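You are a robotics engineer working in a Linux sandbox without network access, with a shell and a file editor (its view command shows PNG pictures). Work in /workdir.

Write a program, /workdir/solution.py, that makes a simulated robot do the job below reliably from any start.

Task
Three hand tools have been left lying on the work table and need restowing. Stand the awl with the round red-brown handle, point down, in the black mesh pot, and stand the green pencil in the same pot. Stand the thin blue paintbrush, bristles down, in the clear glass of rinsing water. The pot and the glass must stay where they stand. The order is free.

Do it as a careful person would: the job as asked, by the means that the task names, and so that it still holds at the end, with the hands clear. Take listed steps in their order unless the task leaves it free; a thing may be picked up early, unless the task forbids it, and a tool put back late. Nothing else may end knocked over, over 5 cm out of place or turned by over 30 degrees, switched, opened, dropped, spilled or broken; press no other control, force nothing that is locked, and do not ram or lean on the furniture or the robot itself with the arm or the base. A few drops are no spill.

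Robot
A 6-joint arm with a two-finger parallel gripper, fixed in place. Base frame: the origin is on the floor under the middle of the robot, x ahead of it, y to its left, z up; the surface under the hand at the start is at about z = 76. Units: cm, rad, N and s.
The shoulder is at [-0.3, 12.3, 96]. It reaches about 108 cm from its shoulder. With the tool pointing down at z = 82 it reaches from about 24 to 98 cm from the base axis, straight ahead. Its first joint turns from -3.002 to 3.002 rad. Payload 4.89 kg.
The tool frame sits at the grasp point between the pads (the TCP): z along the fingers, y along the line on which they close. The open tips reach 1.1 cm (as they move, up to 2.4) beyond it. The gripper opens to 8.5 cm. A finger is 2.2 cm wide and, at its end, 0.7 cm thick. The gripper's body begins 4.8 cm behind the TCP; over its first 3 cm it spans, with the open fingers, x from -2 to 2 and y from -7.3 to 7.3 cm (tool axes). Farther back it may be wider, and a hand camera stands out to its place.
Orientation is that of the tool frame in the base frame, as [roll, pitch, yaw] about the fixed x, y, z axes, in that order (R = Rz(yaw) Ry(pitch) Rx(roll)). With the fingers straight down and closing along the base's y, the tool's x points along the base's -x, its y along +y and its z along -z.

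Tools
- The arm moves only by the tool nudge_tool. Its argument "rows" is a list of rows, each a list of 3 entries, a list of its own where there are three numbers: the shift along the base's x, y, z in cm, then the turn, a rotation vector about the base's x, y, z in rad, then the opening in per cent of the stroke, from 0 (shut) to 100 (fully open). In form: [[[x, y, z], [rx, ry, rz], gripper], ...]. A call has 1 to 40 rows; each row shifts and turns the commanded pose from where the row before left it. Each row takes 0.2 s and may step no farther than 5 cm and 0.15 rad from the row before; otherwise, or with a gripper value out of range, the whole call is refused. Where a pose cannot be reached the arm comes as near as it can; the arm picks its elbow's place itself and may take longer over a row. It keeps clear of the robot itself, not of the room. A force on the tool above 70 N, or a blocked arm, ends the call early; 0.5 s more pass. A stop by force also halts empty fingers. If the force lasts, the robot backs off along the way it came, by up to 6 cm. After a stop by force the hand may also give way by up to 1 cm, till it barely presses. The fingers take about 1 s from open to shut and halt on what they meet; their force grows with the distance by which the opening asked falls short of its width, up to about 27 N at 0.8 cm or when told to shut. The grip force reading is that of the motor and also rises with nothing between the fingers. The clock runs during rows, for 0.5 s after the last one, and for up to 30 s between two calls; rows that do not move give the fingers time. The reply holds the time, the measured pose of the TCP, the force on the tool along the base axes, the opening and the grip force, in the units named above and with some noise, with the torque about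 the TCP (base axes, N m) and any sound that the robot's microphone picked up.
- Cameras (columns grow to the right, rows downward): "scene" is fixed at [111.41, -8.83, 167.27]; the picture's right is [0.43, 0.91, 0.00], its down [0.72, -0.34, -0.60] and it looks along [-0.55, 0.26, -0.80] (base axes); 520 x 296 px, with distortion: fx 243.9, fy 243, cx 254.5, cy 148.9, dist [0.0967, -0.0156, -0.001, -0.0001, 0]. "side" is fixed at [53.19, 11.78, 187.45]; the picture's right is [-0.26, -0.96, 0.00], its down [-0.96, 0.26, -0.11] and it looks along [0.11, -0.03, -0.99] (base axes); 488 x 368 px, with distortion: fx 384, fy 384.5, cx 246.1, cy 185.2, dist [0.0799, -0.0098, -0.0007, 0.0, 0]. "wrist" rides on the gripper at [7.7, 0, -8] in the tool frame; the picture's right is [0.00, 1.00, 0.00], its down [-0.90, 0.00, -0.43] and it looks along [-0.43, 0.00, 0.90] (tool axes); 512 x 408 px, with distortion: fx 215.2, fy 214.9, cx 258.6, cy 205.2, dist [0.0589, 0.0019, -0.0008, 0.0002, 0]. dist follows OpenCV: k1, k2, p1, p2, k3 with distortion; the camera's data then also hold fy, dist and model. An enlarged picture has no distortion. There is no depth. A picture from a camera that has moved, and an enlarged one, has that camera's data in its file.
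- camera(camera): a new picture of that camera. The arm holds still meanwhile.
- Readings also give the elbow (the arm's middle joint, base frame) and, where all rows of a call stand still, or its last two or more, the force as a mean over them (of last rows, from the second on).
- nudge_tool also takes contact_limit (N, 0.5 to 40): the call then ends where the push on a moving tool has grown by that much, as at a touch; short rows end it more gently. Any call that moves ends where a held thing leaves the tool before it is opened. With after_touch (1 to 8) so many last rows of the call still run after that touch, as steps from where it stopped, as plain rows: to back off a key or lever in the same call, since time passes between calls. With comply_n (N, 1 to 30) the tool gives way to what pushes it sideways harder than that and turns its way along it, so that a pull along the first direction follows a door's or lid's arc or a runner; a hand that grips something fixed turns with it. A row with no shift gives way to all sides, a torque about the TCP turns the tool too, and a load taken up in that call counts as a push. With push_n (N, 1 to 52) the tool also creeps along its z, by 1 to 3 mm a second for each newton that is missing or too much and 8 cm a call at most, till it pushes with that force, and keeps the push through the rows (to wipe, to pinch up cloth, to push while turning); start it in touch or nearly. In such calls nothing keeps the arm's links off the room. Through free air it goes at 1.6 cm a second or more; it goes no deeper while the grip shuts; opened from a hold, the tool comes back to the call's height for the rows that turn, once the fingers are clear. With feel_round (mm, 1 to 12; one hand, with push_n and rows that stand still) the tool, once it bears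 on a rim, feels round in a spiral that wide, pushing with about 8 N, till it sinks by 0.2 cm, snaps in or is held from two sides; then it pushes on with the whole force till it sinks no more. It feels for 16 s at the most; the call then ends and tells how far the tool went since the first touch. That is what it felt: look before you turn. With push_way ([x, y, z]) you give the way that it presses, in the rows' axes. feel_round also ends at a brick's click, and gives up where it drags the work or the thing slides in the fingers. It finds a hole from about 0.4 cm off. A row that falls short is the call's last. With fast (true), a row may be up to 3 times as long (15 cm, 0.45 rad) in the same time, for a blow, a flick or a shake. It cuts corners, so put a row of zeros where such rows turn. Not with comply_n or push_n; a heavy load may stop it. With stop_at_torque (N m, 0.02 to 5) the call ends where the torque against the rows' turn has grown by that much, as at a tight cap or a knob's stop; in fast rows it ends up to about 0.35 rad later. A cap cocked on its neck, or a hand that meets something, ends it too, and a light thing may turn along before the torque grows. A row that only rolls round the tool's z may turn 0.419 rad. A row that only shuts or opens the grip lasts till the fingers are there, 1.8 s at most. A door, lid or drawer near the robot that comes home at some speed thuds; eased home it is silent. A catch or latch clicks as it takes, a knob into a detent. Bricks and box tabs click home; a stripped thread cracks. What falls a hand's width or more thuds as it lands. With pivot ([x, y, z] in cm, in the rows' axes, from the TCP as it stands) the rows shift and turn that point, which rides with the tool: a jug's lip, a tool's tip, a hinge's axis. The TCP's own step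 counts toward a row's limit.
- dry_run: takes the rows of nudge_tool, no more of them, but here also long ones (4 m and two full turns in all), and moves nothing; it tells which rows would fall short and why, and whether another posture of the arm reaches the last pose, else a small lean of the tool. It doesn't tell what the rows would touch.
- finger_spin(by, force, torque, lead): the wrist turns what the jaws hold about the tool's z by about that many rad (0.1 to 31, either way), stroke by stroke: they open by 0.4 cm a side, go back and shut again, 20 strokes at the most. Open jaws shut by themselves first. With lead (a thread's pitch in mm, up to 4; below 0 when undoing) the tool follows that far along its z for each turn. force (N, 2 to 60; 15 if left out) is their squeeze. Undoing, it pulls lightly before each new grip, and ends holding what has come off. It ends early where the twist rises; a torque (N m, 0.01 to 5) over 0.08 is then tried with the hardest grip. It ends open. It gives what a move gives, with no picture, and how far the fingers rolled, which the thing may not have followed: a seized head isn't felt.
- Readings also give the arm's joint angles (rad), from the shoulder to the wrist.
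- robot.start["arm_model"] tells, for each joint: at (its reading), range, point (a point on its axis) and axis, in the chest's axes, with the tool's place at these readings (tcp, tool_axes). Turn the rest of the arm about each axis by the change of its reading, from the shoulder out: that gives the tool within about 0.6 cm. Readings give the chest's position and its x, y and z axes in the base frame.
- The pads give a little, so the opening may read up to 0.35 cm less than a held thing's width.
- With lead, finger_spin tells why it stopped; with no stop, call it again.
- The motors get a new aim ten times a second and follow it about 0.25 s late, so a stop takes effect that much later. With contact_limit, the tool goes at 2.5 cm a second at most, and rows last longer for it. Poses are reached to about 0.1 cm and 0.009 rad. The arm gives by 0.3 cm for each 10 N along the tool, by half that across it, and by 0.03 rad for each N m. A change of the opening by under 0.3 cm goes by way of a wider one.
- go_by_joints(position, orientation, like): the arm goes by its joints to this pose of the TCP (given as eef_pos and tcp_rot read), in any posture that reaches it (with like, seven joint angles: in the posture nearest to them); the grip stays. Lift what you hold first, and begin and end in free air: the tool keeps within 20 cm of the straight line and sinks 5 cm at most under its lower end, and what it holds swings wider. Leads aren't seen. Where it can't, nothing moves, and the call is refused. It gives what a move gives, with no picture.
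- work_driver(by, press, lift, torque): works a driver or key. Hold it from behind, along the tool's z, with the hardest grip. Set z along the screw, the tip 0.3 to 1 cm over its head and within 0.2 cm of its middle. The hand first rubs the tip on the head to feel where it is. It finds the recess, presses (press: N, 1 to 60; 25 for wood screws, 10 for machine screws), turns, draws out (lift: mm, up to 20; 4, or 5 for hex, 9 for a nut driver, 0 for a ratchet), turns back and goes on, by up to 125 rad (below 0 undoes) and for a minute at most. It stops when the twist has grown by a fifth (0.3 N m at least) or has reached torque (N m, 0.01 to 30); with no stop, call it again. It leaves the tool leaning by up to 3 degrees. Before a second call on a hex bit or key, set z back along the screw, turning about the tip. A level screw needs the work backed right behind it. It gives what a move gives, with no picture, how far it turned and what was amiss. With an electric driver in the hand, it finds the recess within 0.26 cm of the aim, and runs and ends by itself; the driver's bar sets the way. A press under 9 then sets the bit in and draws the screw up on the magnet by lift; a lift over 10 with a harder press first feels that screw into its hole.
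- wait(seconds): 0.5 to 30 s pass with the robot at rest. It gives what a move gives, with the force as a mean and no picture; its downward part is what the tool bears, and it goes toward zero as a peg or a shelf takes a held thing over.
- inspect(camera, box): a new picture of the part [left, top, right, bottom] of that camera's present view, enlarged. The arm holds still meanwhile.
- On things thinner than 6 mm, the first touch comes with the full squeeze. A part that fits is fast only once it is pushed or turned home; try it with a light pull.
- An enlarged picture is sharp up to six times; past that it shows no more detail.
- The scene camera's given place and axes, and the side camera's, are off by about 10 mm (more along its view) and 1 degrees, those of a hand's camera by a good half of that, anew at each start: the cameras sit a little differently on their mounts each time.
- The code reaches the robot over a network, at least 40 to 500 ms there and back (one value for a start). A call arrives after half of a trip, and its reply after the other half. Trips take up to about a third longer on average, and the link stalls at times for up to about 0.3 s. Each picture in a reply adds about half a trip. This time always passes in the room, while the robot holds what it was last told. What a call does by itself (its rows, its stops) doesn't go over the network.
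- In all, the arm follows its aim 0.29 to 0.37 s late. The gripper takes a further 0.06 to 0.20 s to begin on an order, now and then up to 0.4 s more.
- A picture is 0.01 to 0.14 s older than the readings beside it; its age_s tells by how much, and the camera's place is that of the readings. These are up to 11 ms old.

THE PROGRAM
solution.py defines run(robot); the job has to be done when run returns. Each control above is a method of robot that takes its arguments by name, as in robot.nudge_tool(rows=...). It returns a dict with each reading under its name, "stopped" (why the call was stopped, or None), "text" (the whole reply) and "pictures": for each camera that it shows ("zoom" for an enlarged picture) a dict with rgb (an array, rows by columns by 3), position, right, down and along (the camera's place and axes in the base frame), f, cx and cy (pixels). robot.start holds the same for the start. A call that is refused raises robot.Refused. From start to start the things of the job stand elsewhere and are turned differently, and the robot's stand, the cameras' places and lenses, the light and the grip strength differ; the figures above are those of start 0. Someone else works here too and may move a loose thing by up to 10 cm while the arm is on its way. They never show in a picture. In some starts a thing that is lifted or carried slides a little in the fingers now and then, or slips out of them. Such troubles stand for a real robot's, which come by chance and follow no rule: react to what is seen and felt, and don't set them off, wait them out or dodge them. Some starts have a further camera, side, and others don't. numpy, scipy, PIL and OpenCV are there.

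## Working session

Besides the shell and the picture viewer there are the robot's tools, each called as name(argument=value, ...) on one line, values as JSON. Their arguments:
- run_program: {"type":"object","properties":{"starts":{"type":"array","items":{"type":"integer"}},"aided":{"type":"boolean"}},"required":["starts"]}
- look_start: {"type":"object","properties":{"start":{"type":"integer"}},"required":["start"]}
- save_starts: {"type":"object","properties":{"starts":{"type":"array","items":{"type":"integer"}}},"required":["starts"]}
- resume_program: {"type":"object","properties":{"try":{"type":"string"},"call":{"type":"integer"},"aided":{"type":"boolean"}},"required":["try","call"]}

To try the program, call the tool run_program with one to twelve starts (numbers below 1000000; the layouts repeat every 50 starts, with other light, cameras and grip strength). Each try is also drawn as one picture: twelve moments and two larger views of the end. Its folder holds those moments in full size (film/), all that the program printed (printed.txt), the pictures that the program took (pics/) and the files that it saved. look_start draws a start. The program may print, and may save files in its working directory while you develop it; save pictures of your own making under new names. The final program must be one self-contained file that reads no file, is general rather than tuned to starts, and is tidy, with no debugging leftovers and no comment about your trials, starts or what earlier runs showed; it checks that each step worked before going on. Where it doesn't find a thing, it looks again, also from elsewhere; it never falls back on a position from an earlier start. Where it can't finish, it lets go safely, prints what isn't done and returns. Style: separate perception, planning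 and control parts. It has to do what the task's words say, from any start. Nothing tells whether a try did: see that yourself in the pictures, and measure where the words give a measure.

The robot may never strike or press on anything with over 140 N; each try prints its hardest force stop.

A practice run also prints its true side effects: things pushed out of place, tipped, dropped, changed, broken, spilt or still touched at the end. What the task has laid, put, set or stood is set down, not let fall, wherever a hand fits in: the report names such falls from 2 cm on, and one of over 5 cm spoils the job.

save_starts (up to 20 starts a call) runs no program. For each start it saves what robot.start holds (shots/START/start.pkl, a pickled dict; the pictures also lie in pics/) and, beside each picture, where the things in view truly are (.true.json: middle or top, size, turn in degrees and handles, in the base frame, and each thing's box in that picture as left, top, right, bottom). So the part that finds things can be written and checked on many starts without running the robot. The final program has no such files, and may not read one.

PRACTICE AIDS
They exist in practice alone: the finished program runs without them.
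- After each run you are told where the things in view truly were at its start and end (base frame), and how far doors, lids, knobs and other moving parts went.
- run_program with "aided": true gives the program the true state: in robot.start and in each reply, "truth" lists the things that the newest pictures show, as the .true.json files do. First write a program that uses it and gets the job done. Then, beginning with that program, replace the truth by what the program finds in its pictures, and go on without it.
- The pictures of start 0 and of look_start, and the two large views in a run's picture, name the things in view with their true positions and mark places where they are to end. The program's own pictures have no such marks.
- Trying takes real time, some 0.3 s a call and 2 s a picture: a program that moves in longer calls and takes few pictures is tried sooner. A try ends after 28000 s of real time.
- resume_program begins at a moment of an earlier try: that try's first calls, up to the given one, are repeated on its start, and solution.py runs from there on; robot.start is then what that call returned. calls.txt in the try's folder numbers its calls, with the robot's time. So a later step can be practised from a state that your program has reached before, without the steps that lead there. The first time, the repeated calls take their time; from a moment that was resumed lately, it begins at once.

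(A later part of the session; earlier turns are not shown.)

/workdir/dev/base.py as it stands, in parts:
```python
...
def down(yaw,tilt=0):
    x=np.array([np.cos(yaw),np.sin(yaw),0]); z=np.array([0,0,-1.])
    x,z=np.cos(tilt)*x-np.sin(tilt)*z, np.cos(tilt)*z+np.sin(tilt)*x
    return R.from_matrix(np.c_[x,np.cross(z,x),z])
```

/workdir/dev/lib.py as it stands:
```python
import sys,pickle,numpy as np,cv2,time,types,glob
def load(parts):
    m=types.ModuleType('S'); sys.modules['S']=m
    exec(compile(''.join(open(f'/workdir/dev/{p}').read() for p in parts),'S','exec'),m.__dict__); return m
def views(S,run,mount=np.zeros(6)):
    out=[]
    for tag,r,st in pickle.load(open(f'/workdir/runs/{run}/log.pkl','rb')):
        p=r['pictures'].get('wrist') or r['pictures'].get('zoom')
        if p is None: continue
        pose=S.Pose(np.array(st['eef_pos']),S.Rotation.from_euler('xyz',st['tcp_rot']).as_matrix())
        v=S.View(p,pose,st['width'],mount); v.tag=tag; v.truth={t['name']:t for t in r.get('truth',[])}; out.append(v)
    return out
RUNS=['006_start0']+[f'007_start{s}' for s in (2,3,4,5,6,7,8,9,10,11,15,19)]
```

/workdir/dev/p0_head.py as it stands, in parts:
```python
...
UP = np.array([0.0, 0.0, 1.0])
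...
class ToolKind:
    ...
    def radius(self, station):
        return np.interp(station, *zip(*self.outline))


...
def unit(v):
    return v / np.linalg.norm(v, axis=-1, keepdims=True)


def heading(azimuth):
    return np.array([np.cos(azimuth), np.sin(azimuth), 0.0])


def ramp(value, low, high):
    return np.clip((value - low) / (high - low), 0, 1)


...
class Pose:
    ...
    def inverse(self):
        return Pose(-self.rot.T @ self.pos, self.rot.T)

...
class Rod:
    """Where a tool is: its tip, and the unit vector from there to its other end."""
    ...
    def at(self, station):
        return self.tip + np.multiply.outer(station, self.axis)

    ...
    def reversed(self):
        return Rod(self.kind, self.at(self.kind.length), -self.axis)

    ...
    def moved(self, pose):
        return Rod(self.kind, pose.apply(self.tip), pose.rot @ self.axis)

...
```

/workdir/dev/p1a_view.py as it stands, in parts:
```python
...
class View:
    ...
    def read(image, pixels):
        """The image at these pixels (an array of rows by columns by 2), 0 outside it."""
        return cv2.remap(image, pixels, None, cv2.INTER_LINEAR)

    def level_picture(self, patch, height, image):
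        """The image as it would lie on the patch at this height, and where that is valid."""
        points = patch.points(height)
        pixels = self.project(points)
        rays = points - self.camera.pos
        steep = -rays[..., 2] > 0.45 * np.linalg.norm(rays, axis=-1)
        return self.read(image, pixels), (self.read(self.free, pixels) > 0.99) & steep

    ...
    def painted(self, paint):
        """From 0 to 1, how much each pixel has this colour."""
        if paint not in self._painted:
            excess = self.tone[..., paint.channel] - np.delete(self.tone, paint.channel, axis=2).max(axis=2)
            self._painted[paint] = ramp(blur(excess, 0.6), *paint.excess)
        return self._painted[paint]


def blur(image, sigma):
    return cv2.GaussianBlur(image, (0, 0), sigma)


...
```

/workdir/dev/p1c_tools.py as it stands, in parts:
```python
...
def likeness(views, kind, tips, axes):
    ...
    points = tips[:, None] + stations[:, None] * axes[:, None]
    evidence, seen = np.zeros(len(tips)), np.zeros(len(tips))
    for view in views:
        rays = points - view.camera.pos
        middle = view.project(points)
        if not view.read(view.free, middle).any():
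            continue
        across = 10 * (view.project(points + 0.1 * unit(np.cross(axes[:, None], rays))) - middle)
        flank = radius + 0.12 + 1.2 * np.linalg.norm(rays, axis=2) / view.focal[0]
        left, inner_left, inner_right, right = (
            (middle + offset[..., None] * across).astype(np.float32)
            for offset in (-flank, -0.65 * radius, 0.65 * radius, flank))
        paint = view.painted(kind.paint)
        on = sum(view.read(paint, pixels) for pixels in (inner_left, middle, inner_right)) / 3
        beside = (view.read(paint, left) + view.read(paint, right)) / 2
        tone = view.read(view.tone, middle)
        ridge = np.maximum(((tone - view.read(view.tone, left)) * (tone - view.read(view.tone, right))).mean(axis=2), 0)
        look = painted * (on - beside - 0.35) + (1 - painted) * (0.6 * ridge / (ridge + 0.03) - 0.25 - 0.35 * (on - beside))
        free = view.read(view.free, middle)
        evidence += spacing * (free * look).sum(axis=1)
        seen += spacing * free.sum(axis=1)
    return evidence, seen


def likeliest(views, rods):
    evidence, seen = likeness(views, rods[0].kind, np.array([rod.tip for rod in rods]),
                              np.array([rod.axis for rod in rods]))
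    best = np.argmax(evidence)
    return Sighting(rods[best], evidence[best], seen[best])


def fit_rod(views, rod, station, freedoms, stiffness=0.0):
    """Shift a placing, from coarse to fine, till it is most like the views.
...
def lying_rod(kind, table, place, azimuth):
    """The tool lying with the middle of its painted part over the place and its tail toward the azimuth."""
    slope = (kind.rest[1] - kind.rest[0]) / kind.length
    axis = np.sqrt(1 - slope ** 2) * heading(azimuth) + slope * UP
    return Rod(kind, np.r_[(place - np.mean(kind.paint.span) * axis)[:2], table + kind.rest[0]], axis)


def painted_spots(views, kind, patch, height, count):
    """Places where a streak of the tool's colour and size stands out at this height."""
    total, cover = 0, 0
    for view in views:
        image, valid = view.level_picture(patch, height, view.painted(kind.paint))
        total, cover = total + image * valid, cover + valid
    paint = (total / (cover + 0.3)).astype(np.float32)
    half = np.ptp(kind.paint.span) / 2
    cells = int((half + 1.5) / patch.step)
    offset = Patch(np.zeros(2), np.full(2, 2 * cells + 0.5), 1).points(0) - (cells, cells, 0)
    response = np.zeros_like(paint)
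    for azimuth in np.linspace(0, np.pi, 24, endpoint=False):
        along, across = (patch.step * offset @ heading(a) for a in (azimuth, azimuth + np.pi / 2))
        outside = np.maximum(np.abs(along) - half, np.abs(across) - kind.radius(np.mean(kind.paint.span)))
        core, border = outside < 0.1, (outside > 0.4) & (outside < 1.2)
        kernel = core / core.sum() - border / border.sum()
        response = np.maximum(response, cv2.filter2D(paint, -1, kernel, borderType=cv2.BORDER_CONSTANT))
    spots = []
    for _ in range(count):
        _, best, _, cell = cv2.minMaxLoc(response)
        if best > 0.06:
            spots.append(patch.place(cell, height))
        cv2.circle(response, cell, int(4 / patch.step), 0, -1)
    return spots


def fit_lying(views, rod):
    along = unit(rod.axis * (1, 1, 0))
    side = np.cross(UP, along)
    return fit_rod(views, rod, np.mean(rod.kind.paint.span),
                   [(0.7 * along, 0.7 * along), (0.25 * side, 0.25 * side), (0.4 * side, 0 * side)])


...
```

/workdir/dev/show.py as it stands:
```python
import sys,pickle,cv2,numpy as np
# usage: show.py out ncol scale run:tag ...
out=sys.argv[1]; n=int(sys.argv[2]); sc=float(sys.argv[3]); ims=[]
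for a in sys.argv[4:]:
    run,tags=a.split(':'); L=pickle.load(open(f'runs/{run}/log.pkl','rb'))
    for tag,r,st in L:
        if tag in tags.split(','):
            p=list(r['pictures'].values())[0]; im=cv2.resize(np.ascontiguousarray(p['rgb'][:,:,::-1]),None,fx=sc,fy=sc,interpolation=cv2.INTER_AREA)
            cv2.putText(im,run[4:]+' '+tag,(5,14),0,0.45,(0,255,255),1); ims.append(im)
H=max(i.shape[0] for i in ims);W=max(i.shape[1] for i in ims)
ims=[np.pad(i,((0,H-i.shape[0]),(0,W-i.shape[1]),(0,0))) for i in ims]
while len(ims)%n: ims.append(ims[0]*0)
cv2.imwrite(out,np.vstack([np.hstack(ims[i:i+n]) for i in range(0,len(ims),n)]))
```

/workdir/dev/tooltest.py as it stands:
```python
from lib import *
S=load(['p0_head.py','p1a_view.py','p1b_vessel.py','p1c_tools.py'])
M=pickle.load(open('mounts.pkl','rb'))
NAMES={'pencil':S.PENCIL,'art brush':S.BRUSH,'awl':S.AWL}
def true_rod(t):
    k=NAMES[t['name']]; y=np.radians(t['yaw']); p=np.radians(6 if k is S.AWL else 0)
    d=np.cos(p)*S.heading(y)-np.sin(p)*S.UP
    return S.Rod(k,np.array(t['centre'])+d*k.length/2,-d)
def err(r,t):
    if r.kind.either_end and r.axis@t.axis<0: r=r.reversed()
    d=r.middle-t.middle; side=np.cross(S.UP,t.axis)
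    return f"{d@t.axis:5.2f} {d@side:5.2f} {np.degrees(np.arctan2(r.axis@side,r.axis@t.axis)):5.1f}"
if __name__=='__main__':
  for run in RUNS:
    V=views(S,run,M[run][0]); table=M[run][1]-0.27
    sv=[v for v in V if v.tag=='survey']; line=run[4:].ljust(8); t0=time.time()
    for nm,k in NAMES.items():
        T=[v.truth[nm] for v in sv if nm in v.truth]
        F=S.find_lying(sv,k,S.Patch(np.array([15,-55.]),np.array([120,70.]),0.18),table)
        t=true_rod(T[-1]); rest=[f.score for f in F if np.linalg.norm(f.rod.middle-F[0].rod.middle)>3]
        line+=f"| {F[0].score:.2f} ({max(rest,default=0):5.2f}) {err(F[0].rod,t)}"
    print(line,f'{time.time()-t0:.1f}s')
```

```bash
cd /workdir; python dev/show.py dev/m1.png 4 0.85 007_start19:survey; cd dev; cat > tooltest2.py <<'EOF'
from tooltest import *
for run in RUNS:
    V=views(S,run,M[run][0]); table=M[run][1]-0.27
    sv=[v for v in V if v.tag=='survey']
    for nm,k in NAMES.items():
        line=run[4:].ljust(8)+nm[-5:].ljust(6)
        T=[v.truth[nm] for v in sv if nm in v.truth]; t=true_rod(T[-1])
        sets=[('sv',sv,t)]+[(v.tag.split()[1],[v],true_rod(v.truth[nm])) for v in V if v.tag in (nm.split()[-1]+' hover',nm.split()[-1]+' low') and nm in v.truth][-2:]
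        for tag,vs,t in sets:
            c=t.at(np.mean(k.paint.span)); az=np.arctan2(t.axis[1],t.axis[0])
            a=S.fit_lying(vs,S.lying_rod(k,table,c+[0.2,0.1,0],az+0.02)); b=S.fit_lying(vs,S.lying_rod(k,table,c,az+np.pi))
            line+=f"| {tag} {a.score:.2f}/{b.score:5.2f} seen {a.seen:3.0f} {err(a.rod,t)}"
        print(line)
EOF
python tooltest2.py | sort -k2,2 -s
```

```text
start0  awl   | sv 0.24/-0.03 seen  73  0.16  0.20   0.5| hover 0.31/ 0.18 seen  17 -0.08  0.07  -0.1| low 0.27/ 0.20 seen  17 -0.12  0.05  -0.3
start2  awl   | sv 0.32/-0.02 seen  83  0.15  0.17   0.1| hover 0.32/ 0.15 seen  17 -0.09  0.10  -0.2| low 0.29/ 0.17 seen  17 -0.02  0.14  -0.5
start3  awl   | sv 0.29/-0.05 seen  86 -0.09  0.14   0.3| hover 0.31/ 0.11 seen  17 -0.20  0.09  -0.1| low 0.28/ 0.16 seen  17 -0.19  0.02   0.1
start4  awl   | sv 0.24/-0.04 seen  73  0.26  0.16   0.4| hover 0.31/ 0.11 seen  17 -0.02  0.11   0.1| low 0.30/ 0.17 seen  17 -0.02  0.10  -0.1
start5  awl   | sv 0.30/-0.04 seen  73  0.06  0.04   0.5| hover 0.31/ 0.16 seen  17 -0.01  0.08  -0.3| low 0.30/ 0.20 seen  17 -0.12  0.06  -0.1
start6  awl   | sv 0.32/-0.03 seen  78 -0.02  0.07   0.1| hover 0.32/ 0.15 seen  17 -0.12 -0.00  -0.1| low 0.29/ 0.17 seen  17 -0.12  0.05  -0.0
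start7  awl   | sv 0.29/-0.03 seen  91  0.05  0.10   0.1| hover 0.31/ 0.21 seen  17 -0.13  0.03   0.3| low 0.28/ 0.22 seen  17 -0.13  0.09  -0.3
start8  awl   | sv 0.25/-0.05 seen  85  0.08  0.07   0.4| hover 0.31/ 0.17 seen  17 -0.02  0.06  -0.1| low 0.29/ 0.21 seen  17 -0.02  0.05  -0.3
start9  awl   | sv 0.26/-0.03 seen  88  0.34  0.03   0.1| hover 0.29/ 0.17 seen  17  0.16  0.09  -0.3| low 0.27/ 0.21 seen  17 -0.01  0.10  -0.1
start0  brush | sv 0.44/ 0.25 seen 103  0.06 -0.04   0.2| hover 0.39/ 0.20 seen  16 -0.05  0.00   0.6| low 0.27/ 0.05 seen   9 -0.11  0.09   2.7
start2  brush | sv 0.50/ 0.32 seen 127  0.22  0.03  -0.6| hover 0.42/ 0.26 seen  20 -0.06  0.07  -0.3| low 0.39/ 0.20 seen  16 -0.20  0.05  -0.2
start3  brush | sv 0.42/ 0.23 seen 122  0.23  0.03  -0.5| hover 0.39/ 0.22 seen  19 -0.37  0.08   0.1| low 0.39/ 0.22 seen  17 -0.65  0.08  -0.1
start4  brush | sv 0.42/ 0.20 seen 133 -0.18 -0.05   0.3| hover 0.42/ 0.24 seen  19 -0.04  0.00  -0.1| low 0.39/ 0.23 seen  17 -0.39  0.00  -0.1
start5  brush | sv 0.51/ 0.31 seen 112  0.09 -0.10  -0.5| hover 0.40/ 0.20 seen  17 -0.02  0.06  -0.1| low 0.39/ 0.19 seen  16 -0.09  0.05  -0.5
start6  brush | sv 0.47/ 0.29 seen 114 -0.04  0.02   0.1| hover 0.41/ 0.26 seen  18 -0.04  0.05   0.3| low 0.38/ 0.23 seen  16  0.03  0.04   0.0
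start7  brush | sv 0.48/ 0.27 seen 129 -0.09 -0.03   0.3| hover 0.38/ 0.20 seen  15 -0.05  0.01   0.3| low 0.37/ 0.16 seen  15 -0.33  0.01   1.0
start8  brush | sv 0.40/ 0.28 seen 143  0.31 -0.04   0.7| hover 0.40/ 0.22 seen  17 -0.12  0.02   0.5| low 0.39/ 0.21 seen  16 -0.12  0.02   0.7
start9  brush | sv 0.45/ 0.24 seen 124  0.11 -0.07   0.3| hover 0.39/ 0.17 seen  16 -0.07  0.05   0.5| low 0.38/ 0.16 seen  15 -0.21  0.04  -0.1
start0  encil | sv 0.46/ 0.46 seen  81 -0.37 -0.01   0.2| hover 0.47/ 0.47 seen  16 -0.58 -0.08   0.7| low 0.48/ 0.48 seen  16 -0.40 -0.11   0.7
start2  encil | sv 0.48/ 0.49 seen 100 -0.38  0.03   0.5| hover 0.46/ 0.46 seen  17 -0.42 -0.06   0.5| low 0.46/ 0.46 seen  16 -0.31 -0.09   0.5
start3  encil | sv 0.46/ 0.46 seen  88 -0.45  0.04  -0.5| hover 0.45/ 0.46 seen  17 -0.56  0.05   0.1| low 0.46/ 0.46 seen  17 -0.53  0.08  -0.2
start4  encil | sv 0.47/ 0.47 seen  95 -0.42  0.06  -0.2| hover 0.46/ 0.46 seen  17 -0.31  0.09   0.5| low 0.45/ 0.45 seen  17 -0.31  0.10   0.7
start5  encil | sv 0.37/ 0.37 seen  91 -0.22  0.06   0.2| hover 0.45/ 0.45 seen  17 -0.11 -0.01   0.5| low 0.47/ 0.46 seen  16 -0.39 -0.04   0.2
start6  encil | sv 0.50/ 0.50 seen 100 -0.35 -0.02   0.1| hover 0.46/ 0.46 seen  17 -0.60  0.00   0.1| low 0.46/ 0.46 seen  16 -0.35 -0.03   0.5
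start7  encil | sv 0.47/ 0.47 seen  94 -0.44 -0.01  -0.5| hover 0.47/ 0.47 seen  16 -0.59  0.08  -0.3| low 0.46/ 0.46 seen  15 -0.06  0.03  -0.2
start8  encil | sv 0.46/ 0.47 seen  88 -0.34 -0.15   0.1| hover 0.46/ 0.46 seen  17 -0.51 -0.09  -0.1| low 0.47/ 0.47 seen  16 -0.37 -0.12  -0.2
start9  encil | sv 0.44/ 0.44 seen  81 -0.30 -0.04  -0.2| hover 0.47/ 0.46 seen  16 -0.45 -0.02   0.1| low 0.48/ 0.47 seen  16 -0.44 -0.04  -0.2
start10 awl   | sv 0.18/-0.09 seen  86  0.13  0.14   0.6| hover 0.29/ 0.14 seen  17 -0.01  0.11   0.1| low 0.28/ 0.18 seen  17  0.17  0.09  -0.3
start11 awl   | sv 0.24/-0.08 seen  63  0.25  0.16   1.0| hover 0.30/ 0.17 seen  17 -0.13  0.11   0.1| low 0.27/ 0.18 seen  17 -0.20  0.09  -0.3
start15 awl   | sv 0.28/-0.04 seen  89  0.16  0.15   0.4| hover 0.32/ 0.16 seen  17 -0.08  0.10  -0.1| low 0.30/ 0.19 seen  17  0.09  0.09  -0.3
start19 awl   | sv 0.18/-0.13 seen  89  0.34 -0.00   0.6| hover 0.27/ 0.12 seen  17 -0.08  0.06   0.3| low 0.28/ 0.17 seen  17 -0.11  0.03  -0.1
start10 brush | sv 0.49/ 0.22 seen 116  0.00  0.01  -0.1| hover 0.40/ 0.22 seen  17  0.00  0.04  -0.1| low 0.39/ 0.19 seen  16 -0.00  0.12   0.7
start11 brush | sv 0.36/ 0.21 seen 116  0.09 -0.03   0.2| hover 0.40/ 0.23 seen  19  0.30  0.02   0.3| low 0.39/ 0.16 seen  16 -0.15  0.06   0.7
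start15 brush | sv 0.51/ 0.29 seen 136  0.03 -0.02  -0.2| hover 0.40/ 0.23 seen  16  0.03  0.03  -0.4| low 0.38/ 0.19 seen  16 -0.33  0.10   0.3
start19 brush | sv 0.17/ 0.10 seen 123  0.00  0.13   0.9| hover 0.30/ 0.22 seen  19  1.02  0.07  -0.4| low 0.36/ 0.16 seen  16 -0.07  0.07   0.1
start10 encil | sv 0.51/ 0.51 seen  98 -0.34  0.02   0.5| hover 0.46/ 0.47 seen  17 -0.23  0.02   0.5| low 0.46/ 0.47 seen  17 -0.44  0.05   0.2
start11 encil | sv 0.44/ 0.44 seen 106 -0.29 -0.00   0.2| hover 0.44/ 0.45 seen  17 -0.26 -0.04   0.5| low 0.47/ 0.47 seen  16 -0.43 -0.03   0.5
start15 encil | sv 0.46/ 0.47 seen 107 -0.45  0.08  -0.3| hover 0.45/ 0.45 seen  17 -0.31  0.09  -0.6| low 0.45/ 0.45 seen  16 -0.52  0.10  -0.2
start19 encil | sv 0.30/ 0.30 seen 109 -0.31 -0.12   0.5| hover 0.26/ 0.26 seen  17 -0.17 -0.15   0.5| low 0.42/ 0.42 seen  16 -0.45 -0.12   0.7
```

View /workdir/dev/m1.png

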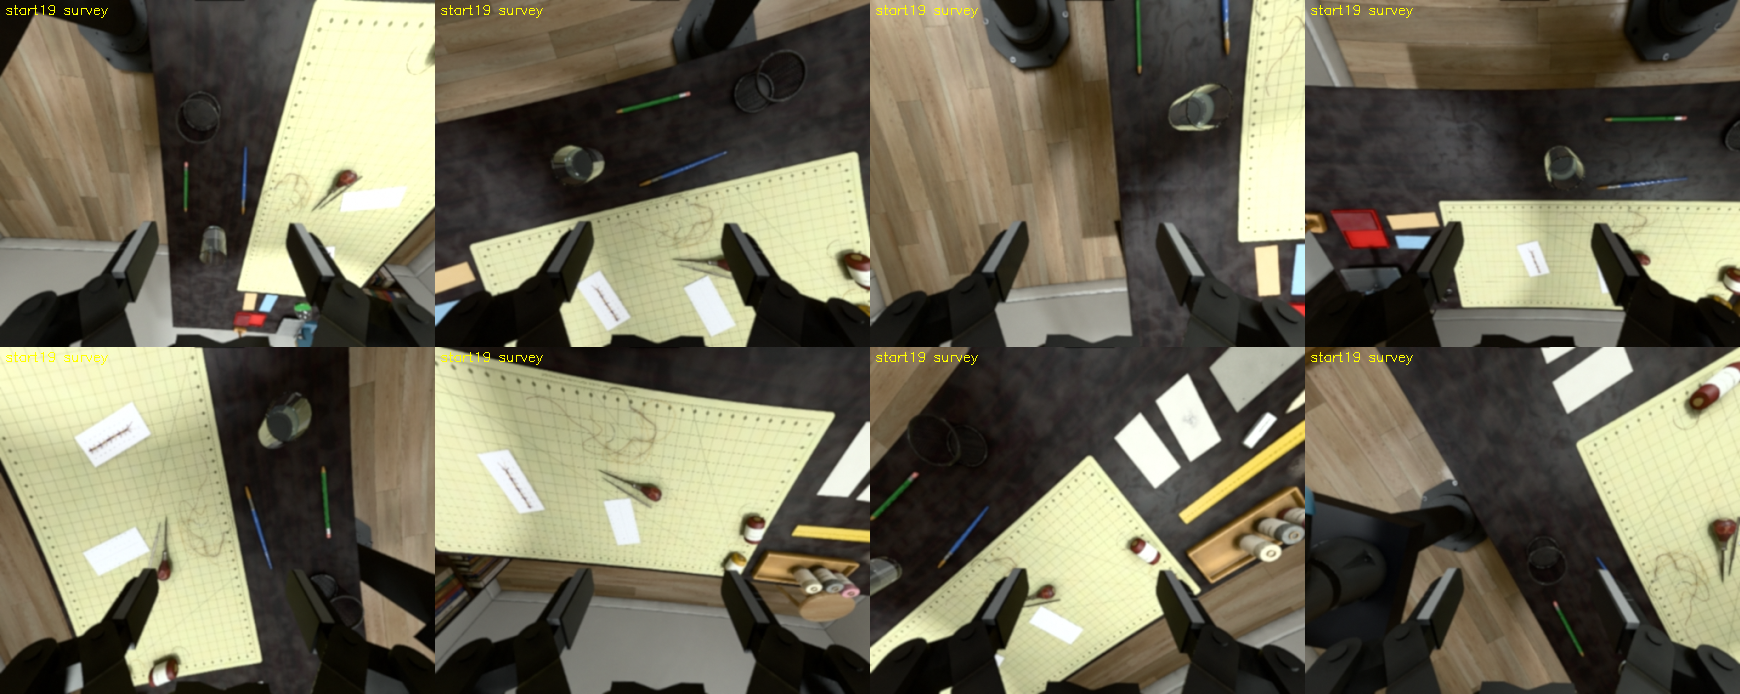

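```bash
cd /workdir/dev; python - <<'EOF'
s=open('p1a_view.py').read()
s=s.replace('''        """From 0 to 1, how much each pixel has this colour."""''','''        """How much each pixel has this colour: none at 0, plainly from 1 on."""''')
s=s.replace('''            self._painted[paint] = ramp(blur(excess, 0.6), *paint.excess)
''','''            low, high = paint.excess
            self._painted[paint] = np.clip((blur(excess, 0.6) - low) / (high - low), -0.3, 2.0)
''')
open('p1a_view.py','w').write(s)
s=open('p1c_tools.py').read()
s=s.replace("flank = radius + 0.12 + 1.2 *","flank = radius + 0.12 + 1.8 *")
s=s.replace('''        on = sum(view.read(paint, pixels) for pixels in (inner_left, middle, inner_right)) / 3
        beside = (view.read(paint, left) + view.read(paint, right)) / 2
''','''        inner = [view.read(paint, pixels) for pixels in (inner_left, middle, inner_right)]
        contrast = np.maximum(np.mean(inner, axis=0) - (view.read(paint, left) + view.read(paint, right)) / 2, 0)
        colour = ramp(np.array(inner), 0, 0.8).mean(axis=0) * 1.3 * contrast / (contrast + 0.45)
''')
s=s.replace('''        look = painted * (on - beside - 0.35) + (1 - painted) * (0.6 * ridge / (ridge + 0.03) - 0.25 - 0.35 * (on - beside))
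''','''        look = painted * (colour - 0.35) + (1 - painted) * (0.7 * ridge / (ridge + 0.03) - 0.25 - 0.7 * colour)
''')
s=s.replace("view.level_picture(patch, height, view.painted(kind.paint))","view.level_picture(patch, height, ramp(view.painted(kind.paint), 0, 1.5))")
open('p1c_tools.py','w').write(s)
s=open('lib.py').read()
s=s.replace("def views(S,run,mount=np.zeros(6)):","import os\nDEG=int(os.environ.get('DEG',0))\ndef views(S,run,mount=np.zeros(6)):\n    rs=np.random.RandomState(DEG*100+int(run.split('start')[1])); cast=rs.uniform(0.88,1.12,3)*rs.uniform(0.55,1.1); sg=rs.uniform(0.3,1.0)")
s=s.replace("        pose=S.Pose(","        if DEG: p=dict(p,rgb=np.clip(cv2.GaussianBlur(p['rgb'].astype(np.float32),(0,0),sg)*cast+rs.randn(*p['rgb'].shape)*2,0,255).round())\n        pose=S.Pose(")
open('lib.py','w').write(s)
EOF
cat > tooltest2.py <<'EOF'
from tooltest import *
import collections
D=collections.defaultdict(list)
for run in RUNS:
    V=views(S,run,M[run][0]); table=M[run][1]-0.27
    sv=[v for v in V if v.tag=='survey']
    for nm,k in NAMES.items():
        T=[v.truth[nm] for v in sv if nm in v.truth]; t=true_rod(T[-1])
        sets=[('sv',sv,t)]+[(v.tag.split()[1],[v],true_rod(v.truth[nm])) for v in V if v.tag in (nm.split()[-1]+' hover',nm.split()[-1]+' low') and nm in v.truth][-2:]
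        for tag,vs,t in sets:
            c=t.at(np.mean(k.paint.span)); az=np.arctan2(t.axis[1],t.axis[0])
            a=S.fit_lying(vs,S.lying_rod(k,table,c+[0.2,0.1,0],az+0.02)); b=S.fit_lying(vs,S.lying_rod(k,table,c,az+np.pi))
            D[nm,tag].append([a.score,a.score-b.score]+[float(x) for x in err(a.rod,t).split()])
for key,d in D.items():
    d=np.array(d); print(str(key).ljust(24),' | '.join(f'{n} {a:5.2f}..{b:5.2f}' for n,a,b in zip(('score','dir','along','side','yaw'),d.min(0),d.max(0))))
EOF
nproc; (python tooltest2.py > o0.txt & DEG=1 python tooltest2.py > o1.txt & DEG=2 python tooltest2.py > o2.txt & DEG=1 python tooltest.py > o3.txt; wait); tail -n 20 o0.txt o1.txt o2.txt o3.txt
```

```text
2
==> o0.txt <==
('pencil', 'sv')         score  0.43.. 0.60 | dir -0.00..-0.00 | along -0.60..-0.22 | side -0.22.. 0.12 | yaw -0.90.. 0.50
('pencil', 'hover')      score  0.49.. 0.54 | dir -0.01.. 0.00 | along -0.60..-0.11 | side -0.13.. 0.13 | yaw -0.50.. 0.70
('pencil', 'low')        score  0.49.. 0.53 | dir -0.01.. 0.00 | along -0.66..-0.06 | side -0.12.. 0.14 | yaw -0.60.. 0.70
('art brush', 'sv')      score  0.50.. 0.59 | dir  0.06.. 0.19 | along -0.22.. 0.08 | side -0.17.. 0.01 | yaw -0.90.. 1.00
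('art brush', 'hover')   score  0.44.. 0.49 | dir  0.02.. 0.08 | along -0.37.. 0.00 | side -0.05.. 0.13 | yaw -0.50.. 1.10
('art brush', 'low')     score  0.33.. 0.46 | dir  0.04.. 0.13 | along -0.41..-0.04 | side -0.04.. 0.09 | yaw -0.50.. 1.90
('awl', 'sv')            score  0.24.. 0.41 | dir  0.32.. 0.41 | along -0.02.. 0.46 | side -0.08.. 0.13 | yaw -0.30.. 0.60
('awl', 'hover')         score  0.33.. 0.38 | dir  0.11.. 0.21 | along -0.20.. 0.05 | side  0.01.. 0.14 | yaw  0.10.. 0.30
('awl', 'low')           score  0.33.. 0.37 | dir  0.07.. 0.13 | along -0.20.. 0.17 | side  0.05.. 0.18 | yaw -0.10.. 0.50

==> o1.txt <==
('pencil', 'sv')         score  0.42.. 0.61 | dir -0.00.. 0.00 | along -0.52..-0.29 | side -0.18.. 0.13 | yaw -0.90.. 0.50
('pencil', 'hover')      score  0.48.. 0.53 | dir -0.01.. 0.00 | along -0.63..-0.11 | side -0.13.. 0.10 | yaw -0.60.. 0.90
('pencil', 'low')        score  0.47.. 0.53 | dir -0.01.. 0.00 | along -0.58..-0.06 | side -0.12.. 0.14 | yaw -0.50.. 0.90
('art brush', 'sv')      score  0.46.. 0.60 | dir  0.02.. 0.20 | along -0.28.. 0.12 | side -0.14.. 0.02 | yaw -0.90.. 1.70
('art brush', 'hover')   score  0.40.. 0.49 | dir  0.02.. 0.10 | along -0.37.. 0.03 | side -0.00.. 0.09 | yaw -0.50.. 0.70
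('art brush', 'low')     score  0.33.. 0.46 | dir  0.04.. 0.13 | along -0.41.. 0.08 | side -0.01.. 0.11 | yaw -0.60.. 2.00
('awl', 'sv')            score  0.13.. 0.39 | dir  0.26.. 0.41 | along -0.02.. 0.62 | side -0.07.. 0.14 | yaw -0.10.. 0.90
('awl', 'hover')         score  0.29.. 0.38 | dir  0.12.. 0.21 | along -0.20.. 0.08 | side -0.03.. 0.14 | yaw -0.10.. 0.50
('awl', 'low')           score  0.29.. 0.37 | dir  0.07.. 0.16 | along -0.20.. 0.17 | side  0.04.. 0.17 | yaw -0.30.. 0.50

==> o2.txt <==
('pencil', 'sv')         score  0.35.. 0.58 | dir -0.00..-0.00 | along -0.49..-0.29 | side -0.18.. 0.13 | yaw -0.70.. 0.50
('pencil', 'hover')      score  0.46.. 0.53 | dir -0.01.. 0.00 | along -0.63..-0.11 | side -0.13.. 0.10 | yaw -0.60.. 0.70
('pencil', 'low')        score  0.45.. 0.52 | dir -0.01.. 0.01 | along -0.66..-0.19 | side -0.12.. 0.12 | yaw -0.90.. 0.70
('art brush', 'sv')      score  0.27.. 0.62 | dir  0.02.. 0.19 | along -0.09.. 0.08 | side -0.24.. 0.02 | yaw -0.60.. 2.50
('art brush', 'hover')   score  0.39.. 0.49 | dir  0.03.. 0.08 | along -0.37.. 0.27 | side -0.05.. 0.08 | yaw -0.70.. 1.00
('art brush', 'low')     score  0.33.. 0.47 | dir  0.03.. 0.12 | along -0.41.. 0.27 | side -0.06.. 0.08 | yaw -0.60.. 1.90
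('awl', 'sv')            score  0.17.. 0.38 | dir  0.30.. 0.41 | along -0.02.. 1.02 | side -0.06.. 0.15 | yaw -0.30.. 0.90
('awl', 'hover')         score  0.26.. 0.38 | dir  0.10.. 0.19 | along -0.13.. 0.16 | side -0.03.. 0.15 | yaw -0.10.. 0.60
('awl', 'low')           score  0.29.. 0.37 | dir  0.03.. 0.14 | along -0.20.. 0.17 | side  0.04.. 0.18 | yaw -0.30.. 0.50

==> o3.txt <==
start0  | 0.59 ( 0.19) -0.54 -0.02   0.2| 0.59 ( 0.22)  0.05 -0.05   0.2| 0.34 ( 0.02)  0.15  0.14  -0.2 30.0s
start2  | 0.60 ( 0.22) -0.43 -0.01  -0.2| 0.54 ( 0.25)  0.13 -0.04  -0.8| 0.39 ( 0.03)  0.17  0.10  -0.2 26.0s
start3  | 0.56 ( 0.14) -0.51 -0.05  -0.7| 0.58 ( 0.21) -0.08 -0.02  -0.5| 0.37 ( 0.08) -0.03  0.12   0.2 18.4s
start4  | 0.57 ( 0.16) -0.52  0.04  -0.2| 0.57 ( 0.00) -0.28 -0.05   0.4| 0.28 (-0.01)  0.53  0.13   0.3 17.9s
start5  | 0.42 ( 0.07) -0.31  0.02   0.2| 0.60 ( 0.26) -0.04 -0.11  -0.4| 0.32 (-0.01)  0.28 -0.00  -0.0 12.3s
start6  | 0.61 ( 0.21) -0.47 -0.04  -0.1| 0.47 ( 0.00)  0.05  0.01   0.3| 0.25 (-0.05)  0.39  0.03  -0.0 12.8s
start7  | 0.58 ( 0.21) -0.55 -0.02  -0.4| 0.51 ( 0.00) -0.03  0.00   0.4| 0.27 ( 0.02)  0.34  0.07  -0.0 12.7s
start8  | 0.52 ( 0.16) -0.41 -0.16  -0.1| 0.50 ( 0.00) -0.02 -0.14   1.7| 0.29 (-0.01)  0.31  0.01  -0.0 13.3s
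start9  | 0.49 ( 0.10) -0.44 -0.12  -0.6| 0.53 ( 0.19) -0.02 -0.08   0.6| 0.31 (-0.01)  0.32  0.02   0.2 12.7s
start10 | 0.60 ( 0.16) -0.36  0.02   0.6| 0.52 ( 0.18)  0.01  0.02  -0.0| 0.13 (-0.08)  0.58  0.05  -0.2 13.4s
start11 | 0.54 ( 0.17) -0.33  0.06   0.1| 0.59 ( 0.00) -0.01 -0.02  -0.0| 0.34 ( 0.10)  0.16  0.14   0.8 12.4s
start15 | 0.59 ( 0.20) -0.38  0.11  -0.3| 0.52 ( 0.00) -0.03 -0.00  -0.3| 0.28 (-0.02)  0.35  0.06   0.1 13.9s
start19 | 0.59 ( 0.19) -0.37 -0.13   0.1| 0.46 ( 0.00)  0.06 -0.06   0.3| 0.28 ( 0.03)  0.41 -0.07  -0.0 14.1s
```

```bash
cd /workdir/dev; sed -i 's/a.score-b.score/(a.evidence-b.evidence)*k.length\/a.seen/' tooltest2.py; (python tooltest2.py > o0.txt & DEG=2 python tooltest2.py > o2.txt ; wait); grep -v pencil o0.txt o2.txt
```

```text
o0.txt:('art brush', 'sv')      score  0.50.. 0.59 | dir  1.65.. 4.38 | along -0.22.. 0.08 | side -0.17.. 0.01 | yaw -0.90.. 1.00
o0.txt:('art brush', 'hover')   score  0.44.. 0.49 | dir  3.68.. 4.88 | along -0.37.. 0.00 | side -0.05.. 0.13 | yaw -0.50.. 1.10
o0.txt:('art brush', 'low')     score  0.33.. 0.46 | dir  4.51.. 7.55 | along -0.41..-0.04 | side -0.04.. 0.09 | yaw -0.50.. 1.90
o0.txt:('awl', 'sv')            score  0.24.. 0.41 | dir  5.65.. 7.21 | along -0.02.. 0.46 | side -0.08.. 0.13 | yaw -0.30.. 0.60
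o0.txt:('awl', 'hover')         score  0.33.. 0.38 | dir  4.89.. 5.59 | along -0.20.. 0.05 | side  0.01.. 0.14 | yaw  0.10.. 0.30
o0.txt:('awl', 'low')           score  0.33.. 0.37 | dir  4.29.. 5.15 | along -0.20.. 0.17 | side  0.05.. 0.18 | yaw -0.10.. 0.50
o2.txt:('art brush', 'sv')      score  0.27.. 0.62 | dir  0.60.. 4.16 | along -0.09.. 0.08 | side -0.24.. 0.02 | yaw -0.60.. 2.50
o2.txt:('art brush', 'hover')   score  0.39.. 0.49 | dir  3.45.. 4.91 | along -0.37.. 0.27 | side -0.05.. 0.08 | yaw -0.70.. 1.00
o2.txt:('art brush', 'low')     score  0.33.. 0.47 | dir  4.29.. 7.51 | along -0.41.. 0.27 | side -0.06.. 0.08 | yaw -0.60.. 1.90
o2.txt:('awl', 'sv')            score  0.17.. 0.38 | dir  5.27.. 7.18 | along -0.02.. 1.02 | side -0.06.. 0.15 | yaw -0.30.. 0.90
o2.txt:('awl', 'hover')         score  0.26.. 0.38 | dir  4.52.. 5.67 | along -0.13.. 0.16 | side -0.03.. 0.15 | yaw -0.10.. 0.60
o2.txt:('awl', 'low')           score  0.29.. 0.37 | dir  3.23.. 5.23 | along -0.20.. 0.17 | side  0.04.. 0.18 | yaw -0.30.. 0.50
```

```bash
cd /workdir/dev; cat >> p1c_tools.py <<'EOF'
def fit_held(view, held):
    """The held tool (given and found in the base frame), which may have slid or swung between the pads."""
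    side = view.hand.rot[:, 1]
    normal = np.cross(held.axis, side)
    station = (view.hand.pos + 1.5 * view.hand.rot[:, 2] - held.tip) @ held.axis
    return fit_rod([view], held, station,
                   [(0.9 * held.axis, 0.9 * held.axis), (0.7 * normal, 0 * normal), (0.2 * side, 0.08 * side)],
                   stiffness=np.array([0.01, 0.03, 0.01]))


def standing_rod(kind, foot, azimuth, skew=0.0):
    """The tool at rest in its vessel: shaft on the rim at the azimuth, tip at the wall across, or skew of that."""
    vessel = kind.vessel
    tip = foot + vessel.floor * UP - (vessel.floor_radius - kind.radius(0)) * heading(azimuth + skew)
    reach = vessel.bore - 1.2 * kind.radius(1.2 * (vessel.height - vessel.floor))
    return Rod(kind, tip, unit(foot + vessel.height * UP + reach * heading(azimuth) - tip))


def find_standing(views, kind, foot):
    """The likeliest way for the tool to be standing in its vessel, tip down."""
    first = likeliest(views, [standing_rod(kind, foot, azimuth, skew) for azimuth, skew in
                              product(np.radians(np.arange(0, 360, 5)), np.radians(np.arange(-60, 61, 15)))]).rod
    x, y = 0.25 * np.eye(3)[:2]
    return fit_rod(views, first, 1.2 * kind.vessel.height, [(x, 0 * x), (y, 0 * y), (0 * x, x), (0 * y, y)], 0.02)


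EOF
cat > heldtest.py <<'EOF'
from tooltest import *
import collections
D=collections.defaultdict(list); rs=np.random.RandomState(0)
for run in RUNS:
    V=views(S,run,M[run][0]); table=M[run][1]-0.27
    for nm,k in NAMES.items():
        n=nm.split()[-1]; low=[v for v in V if v.tag==n+' low'][-1]
        rod=true_rod(low.truth[nm])
        if rod.axis@low.hand.rot[:,0]>0: rod=rod.reversed()
        held=rod.moved(low.hand.inverse())
        # centred by the pads
        ax=S.unit(held.axis*(1,0,1)); held=S.Rod(k,(held.at(13)*(1,0,1))-13*ax,ax)
        for v in V:
            if v.tag in (n+' lifted',n+' view',n+' down') and nm in v.truth:
                t=held.moved(v.hand); off=np.array(v.truth[nm]['centre'])-t.middle
                if np.linalg.norm(off)>0.35: print(run,v.tag,'true offset',off.round(1)); continue
                nrm=np.cross(t.axis,v.hand.rot[:,1])
                for sl,dr in ((0,0),(1.5,0),(-1.5,0),(0,1.6),(0,-1.6),(1.5,1.2),(-1.5,1.2)):
                    ax=S.unit(t.at(13)-t.tip-dr*nrm); p=S.Rod(k,t.at(13)-13*ax+sl*ax,ax)
                    t0=time.time(); f=S.fit_held(v,p); dt=time.time()-t0; e=f.rod.tip-t.tip
                    D[nm,v.tag.split()[1],(sl,dr)==(0,0)].append([f.score,e@t.axis,e@nrm,e@v.hand.rot[:,1],dt])
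for key,d in sorted(D.items()):
    d=np.array(d); print(str(key).ljust(32),' | '.join(f'{n} {a:5.2f} {m:5.2f} {b:5.2f}' for n,a,m,b in zip(('score','along','norm','side'),d.min(0),np.median(d,0),d.max(0))))
print(dt)
EOF
python heldtest.py
```

```text
006_start0 brush lifted true offset [-3.8 -6.5 -7. ]
006_start0 brush view true offset [-21.2  13.8 -25.8]
006_start0 brush down true offset [-23.3  15.7 -12. ]
007_start5 pencil down true offset [ 1.8 -0.5  0.9]
007_start5 awl view true offset [-0.1  0.2  0.3]
007_start7 brush lifted true offset [-0.2  0.2 -7. ]
007_start8 awl view true offset [-0.2  0.3  0.2]
007_start8 awl down true offset [-0.2  0.2  0.2]
('art brush', 'down', False)     score  0.27  0.36  0.44 | along -1.31 -0.17  0.61 | norm -4.11 -0.88  3.67 | side  0.07  0.15  0.49
('art brush', 'down', True)      score  0.31  0.37  0.43 | along -0.72 -0.38  0.19 | norm -2.53 -1.83  1.53 | side  0.10  0.16  0.30
('art brush', 'lifted', False)   score  0.22  0.39  0.45 | along -3.30 -0.24  0.43 | norm -4.25 -0.27  3.13 | side -0.08  0.12  0.62
('art brush', 'lifted', True)    score  0.23  0.39  0.45 | along -2.18 -0.40  0.02 | norm -1.56 -0.87  1.29 | side -0.02  0.12  0.50
('art brush', 'view', False)     score  0.31  0.36  0.44 | along -1.12 -0.12  0.72 | norm -3.90 -0.46  3.63 | side  0.03  0.15  0.30
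('art brush', 'view', True)      score  0.32  0.37  0.43 | along -0.86 -0.35  0.02 | norm -2.13 -1.06  0.63 | side  0.08  0.16  0.28
('awl', 'down', False)           score  0.21  0.25  0.32 | along -0.45  0.02  0.89 | norm -3.70  0.08  2.41 | side -0.28  0.14  0.60
('awl', 'down', True)            score  0.21  0.24  0.30 | along -0.67  0.04  1.00 | norm -1.01 -0.03  1.67 | side -0.06  0.18  0.40
('awl', 'lifted', False)         score  0.33  0.35  0.38 | along -0.46 -0.16  0.13 | norm -2.37 -0.59  0.04 | side -0.15  0.10  0.40
('awl', 'lifted', True)          score  0.33  0.35  0.38 | along -0.41 -0.21  0.03 | norm -1.19 -0.66 -0.21 | side -0.10  0.08  0.40
('awl', 'view', False)           score  0.22  0.28  0.32 | along -0.79  0.07  0.45 | norm -2.73 -0.36  2.28 | side -0.38  0.05  0.45
('awl', 'view', True)            score  0.26  0.29  0.31 | along -0.81  0.06  0.24 | norm -1.98 -0.87  0.52 | side -0.38  0.07  0.45
('pencil', 'down', False)        score  0.34  0.39  0.46 | along -3.65 -0.03  0.97 | norm -4.15 -0.46  1.14 | side -0.13  0.14  0.37
('pencil', 'down', True)         score  0.36  0.41  0.46 | along -3.07 -0.18  0.47 | norm -2.54 -1.05  0.49 | side -0.10  0.16  0.32
('pencil', 'lifted', False)      score  0.37  0.44  0.51 | along -2.84 -0.28  0.45 | norm -4.31 -0.28  0.37 | side -0.10  0.10  0.30
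('pencil', 'lifted', True)       score  0.38  0.44  0.51 | along -2.45 -0.17  0.32 | norm -2.54 -0.31 -0.03 | side -0.08  0.12  0.29
('pencil', 'view', False)        score  0.28  0.43  0.50 | along -3.16 -0.02  0.80 | norm -4.48 -0.39  0.45 | side -0.05  0.15  0.32
('pencil', 'view', True)         score  0.30  0.42  0.49 | along -1.29 -0.20  0.56 | norm -1.67 -0.54  0.03 | side  0.02  0.15  0.32
0.030181407928466797
```

```bash
cd /workdir/dev; python - <<'EOF'
s=open('p1c_tools.py').read()
a=s.index('def fit_held'); b=s.index('def standing_rod')
s=s[:a]+'''def fit_held(view, held):
    """The held tool, given and found in the base frame.

    The camera sees a slide much as it sees a swing between the pads. The tool's weight tells them
    apart: it slides tip first, and swings away from the camera.
    """
    side = view.hand.rot[:, 1]
    away = np.cross(side, held.axis)
    away *= np.sign(away @ view.hand.rot[:, 2])
    station = (view.hand.pos + 1.5 * view.hand.rot[:, 2] - held.tip) @ held.axis
    fits = []
    for way, freedom in ((-held.axis, (1.1 * held.axis, 1.1 * held.axis)), (away, (1.3 * away, 0 * away))):
        fit = fit_rod([view], held, station, [freedom, (0.2 * side, 0.08 * side)], stiffness=np.array([0.1, 0.01]))
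        fits.append((fit.evidence - 2 * max(0.0, (held.tip - fit.rod.tip) @ way - 0.3), fit))
    return max(fits, key=lambda entry: entry[0])[1]


'''+s[b:]
open('p1c_tools.py','w').write(s)
s=open('heldtest.py').read()
s=s.replace("        held=rod.moved(low.hand.inverse())","        rod=S.fit_lying([low],S.lying_rod(k,table,rod.at(np.mean(k.paint.span)),np.arctan2(rod.axis[1],rod.axis[0]))).rod\n        held=rod.moved(low.hand.inverse())")
s=s.replace("if np.linalg.norm(off)>0.35: print(run,v.tag,'true offset',off.round(1)); continue","if np.linalg.norm(off)>0.8: print(run,v.tag,'true offset',off.round(1),'score',round(S.fit_held(v,t).score,2)); continue")
s=s.replace("nrm=np.cross(t.axis,v.hand.rot[:,1])","nrm=np.cross(t.axis,v.hand.rot[:,1]); nrm*=np.sign(nrm@v.hand.rot[:,2])")
s=s.replace("((0,0),(1.5,0),(-1.5,0),(0,1.6),(0,-1.6),(1.5,1.2),(-1.5,1.2))","((0,0),(2,0),(0,-2))").replace("(sl,dr)==(0,0)]","(sl,dr)]")
open('heldtest.py','w').write(s)
EOF
python heldtest.py | grep -v "'down'"
```

```text
006_start0 brush lifted true offset [-3.5 -6.7 -7.1] score -0.11
006_start0 brush view true offset [-21.   13.6 -25.5] score -0.03
006_start0 brush down true offset [-23.1  15.5 -11.7] score -0.11
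007_start5 pencil down true offset [ 1.9 -0.7  0.6] score -0.07
007_start7 brush lifted true offset [-0.5  0.4 -6.9] score 0.09
('art brush', 'lifted', (0, -2)) score  0.22  0.40  0.43 | along -1.48  0.02  0.26 | norm -2.23 -0.18  0.58 | side -0.07  0.12  0.68
('art brush', 'lifted', (0, 0))  score  0.22  0.40  0.45 | along -1.10  0.00  0.17 | norm -0.19  0.13  1.10 | side -0.00  0.18  0.68
('art brush', 'lifted', (2, 0))  score  0.22  0.38  0.45 | along -0.47 -0.03  0.35 | norm -0.00  0.00  0.00 | side -0.06  0.14  0.60
('art brush', 'view', (0, -2))   score  0.30  0.36  0.42 | along  0.01  0.03  0.64 | norm -1.95  0.04  1.19 | side  0.07  0.16  0.27
('art brush', 'view', (0, 0))    score  0.33  0.37  0.44 | along -0.27  0.03  0.28 | norm -0.00  0.71  1.29 | side  0.08  0.16  0.30
('art brush', 'view', (2, 0))    score  0.30  0.36  0.43 | along  0.02  0.19  0.63 | norm -0.00  0.00  0.00 | side  0.07  0.16  0.30
('awl', 'lifted', (0, -2))       score  0.32  0.35  0.37 | along -0.01 -0.01  0.00 | norm -0.18  0.27  0.77 | side -0.17  0.07  0.37
('awl', 'lifted', (0, 0))        score  0.33  0.35  0.37 | along -0.27  0.04  0.09 | norm -0.00  0.97  1.61 | side -0.10  0.10  0.38
('awl', 'lifted', (2, 0))        score  0.33  0.34  0.37 | along -0.20 -0.03  0.08 | norm -0.00  0.00  0.00 | side -0.17  0.07  0.24
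('awl', 'view', (0, -2))         score  0.22  0.27  0.31 | along -0.01 -0.00  0.48 | norm -1.93  0.40  1.39 | side -0.17  0.03  0.33
('awl', 'view', (0, 0))          score  0.25  0.28  0.31 | along  0.00  0.13  0.72 | norm -0.06  0.32  1.93 | side -0.32 -0.04  0.20
('awl', 'view', (2, 0))          score  0.24  0.27  0.30 | along  0.08  0.24  0.85 | norm -0.00 -0.00  0.00 | side -0.10  0.05  0.47
('pencil', 'lifted', (0, -2))    score  0.37  0.43  0.51 | along -0.00  0.01  0.02 | norm -0.37 -0.05  0.52 | side -0.02  0.12  0.23
('pencil', 'lifted', (0, 0))     score  0.37  0.43  0.51 | along -0.27  0.00  0.02 | norm -0.00  0.00  0.65 | side  0.02  0.12  0.22
('pencil', 'lifted', (2, 0))     score  0.37  0.42  0.51 | along -0.14  0.08  0.30 | norm -0.00 -0.00  0.00 | side -0.02  0.12  0.22
('pencil', 'view', (0, -2))      score  0.26  0.42  0.49 | along -0.00  0.01  0.01 | norm -0.05  0.11  0.27 | side  0.02  0.15  0.32
('pencil', 'view', (0, 0))       score  0.28  0.42  0.49 | along  0.00  0.00  0.17 | norm -0.00  0.13  1.29 | side  0.02  0.16  0.32
('pencil', 'view', (2, 0))       score  0.25  0.42  0.47 | along -0.03  0.08  0.24 | norm -0.00  0.00  0.00 | side  0.02  0.16  0.33
0.020959138870239258
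```

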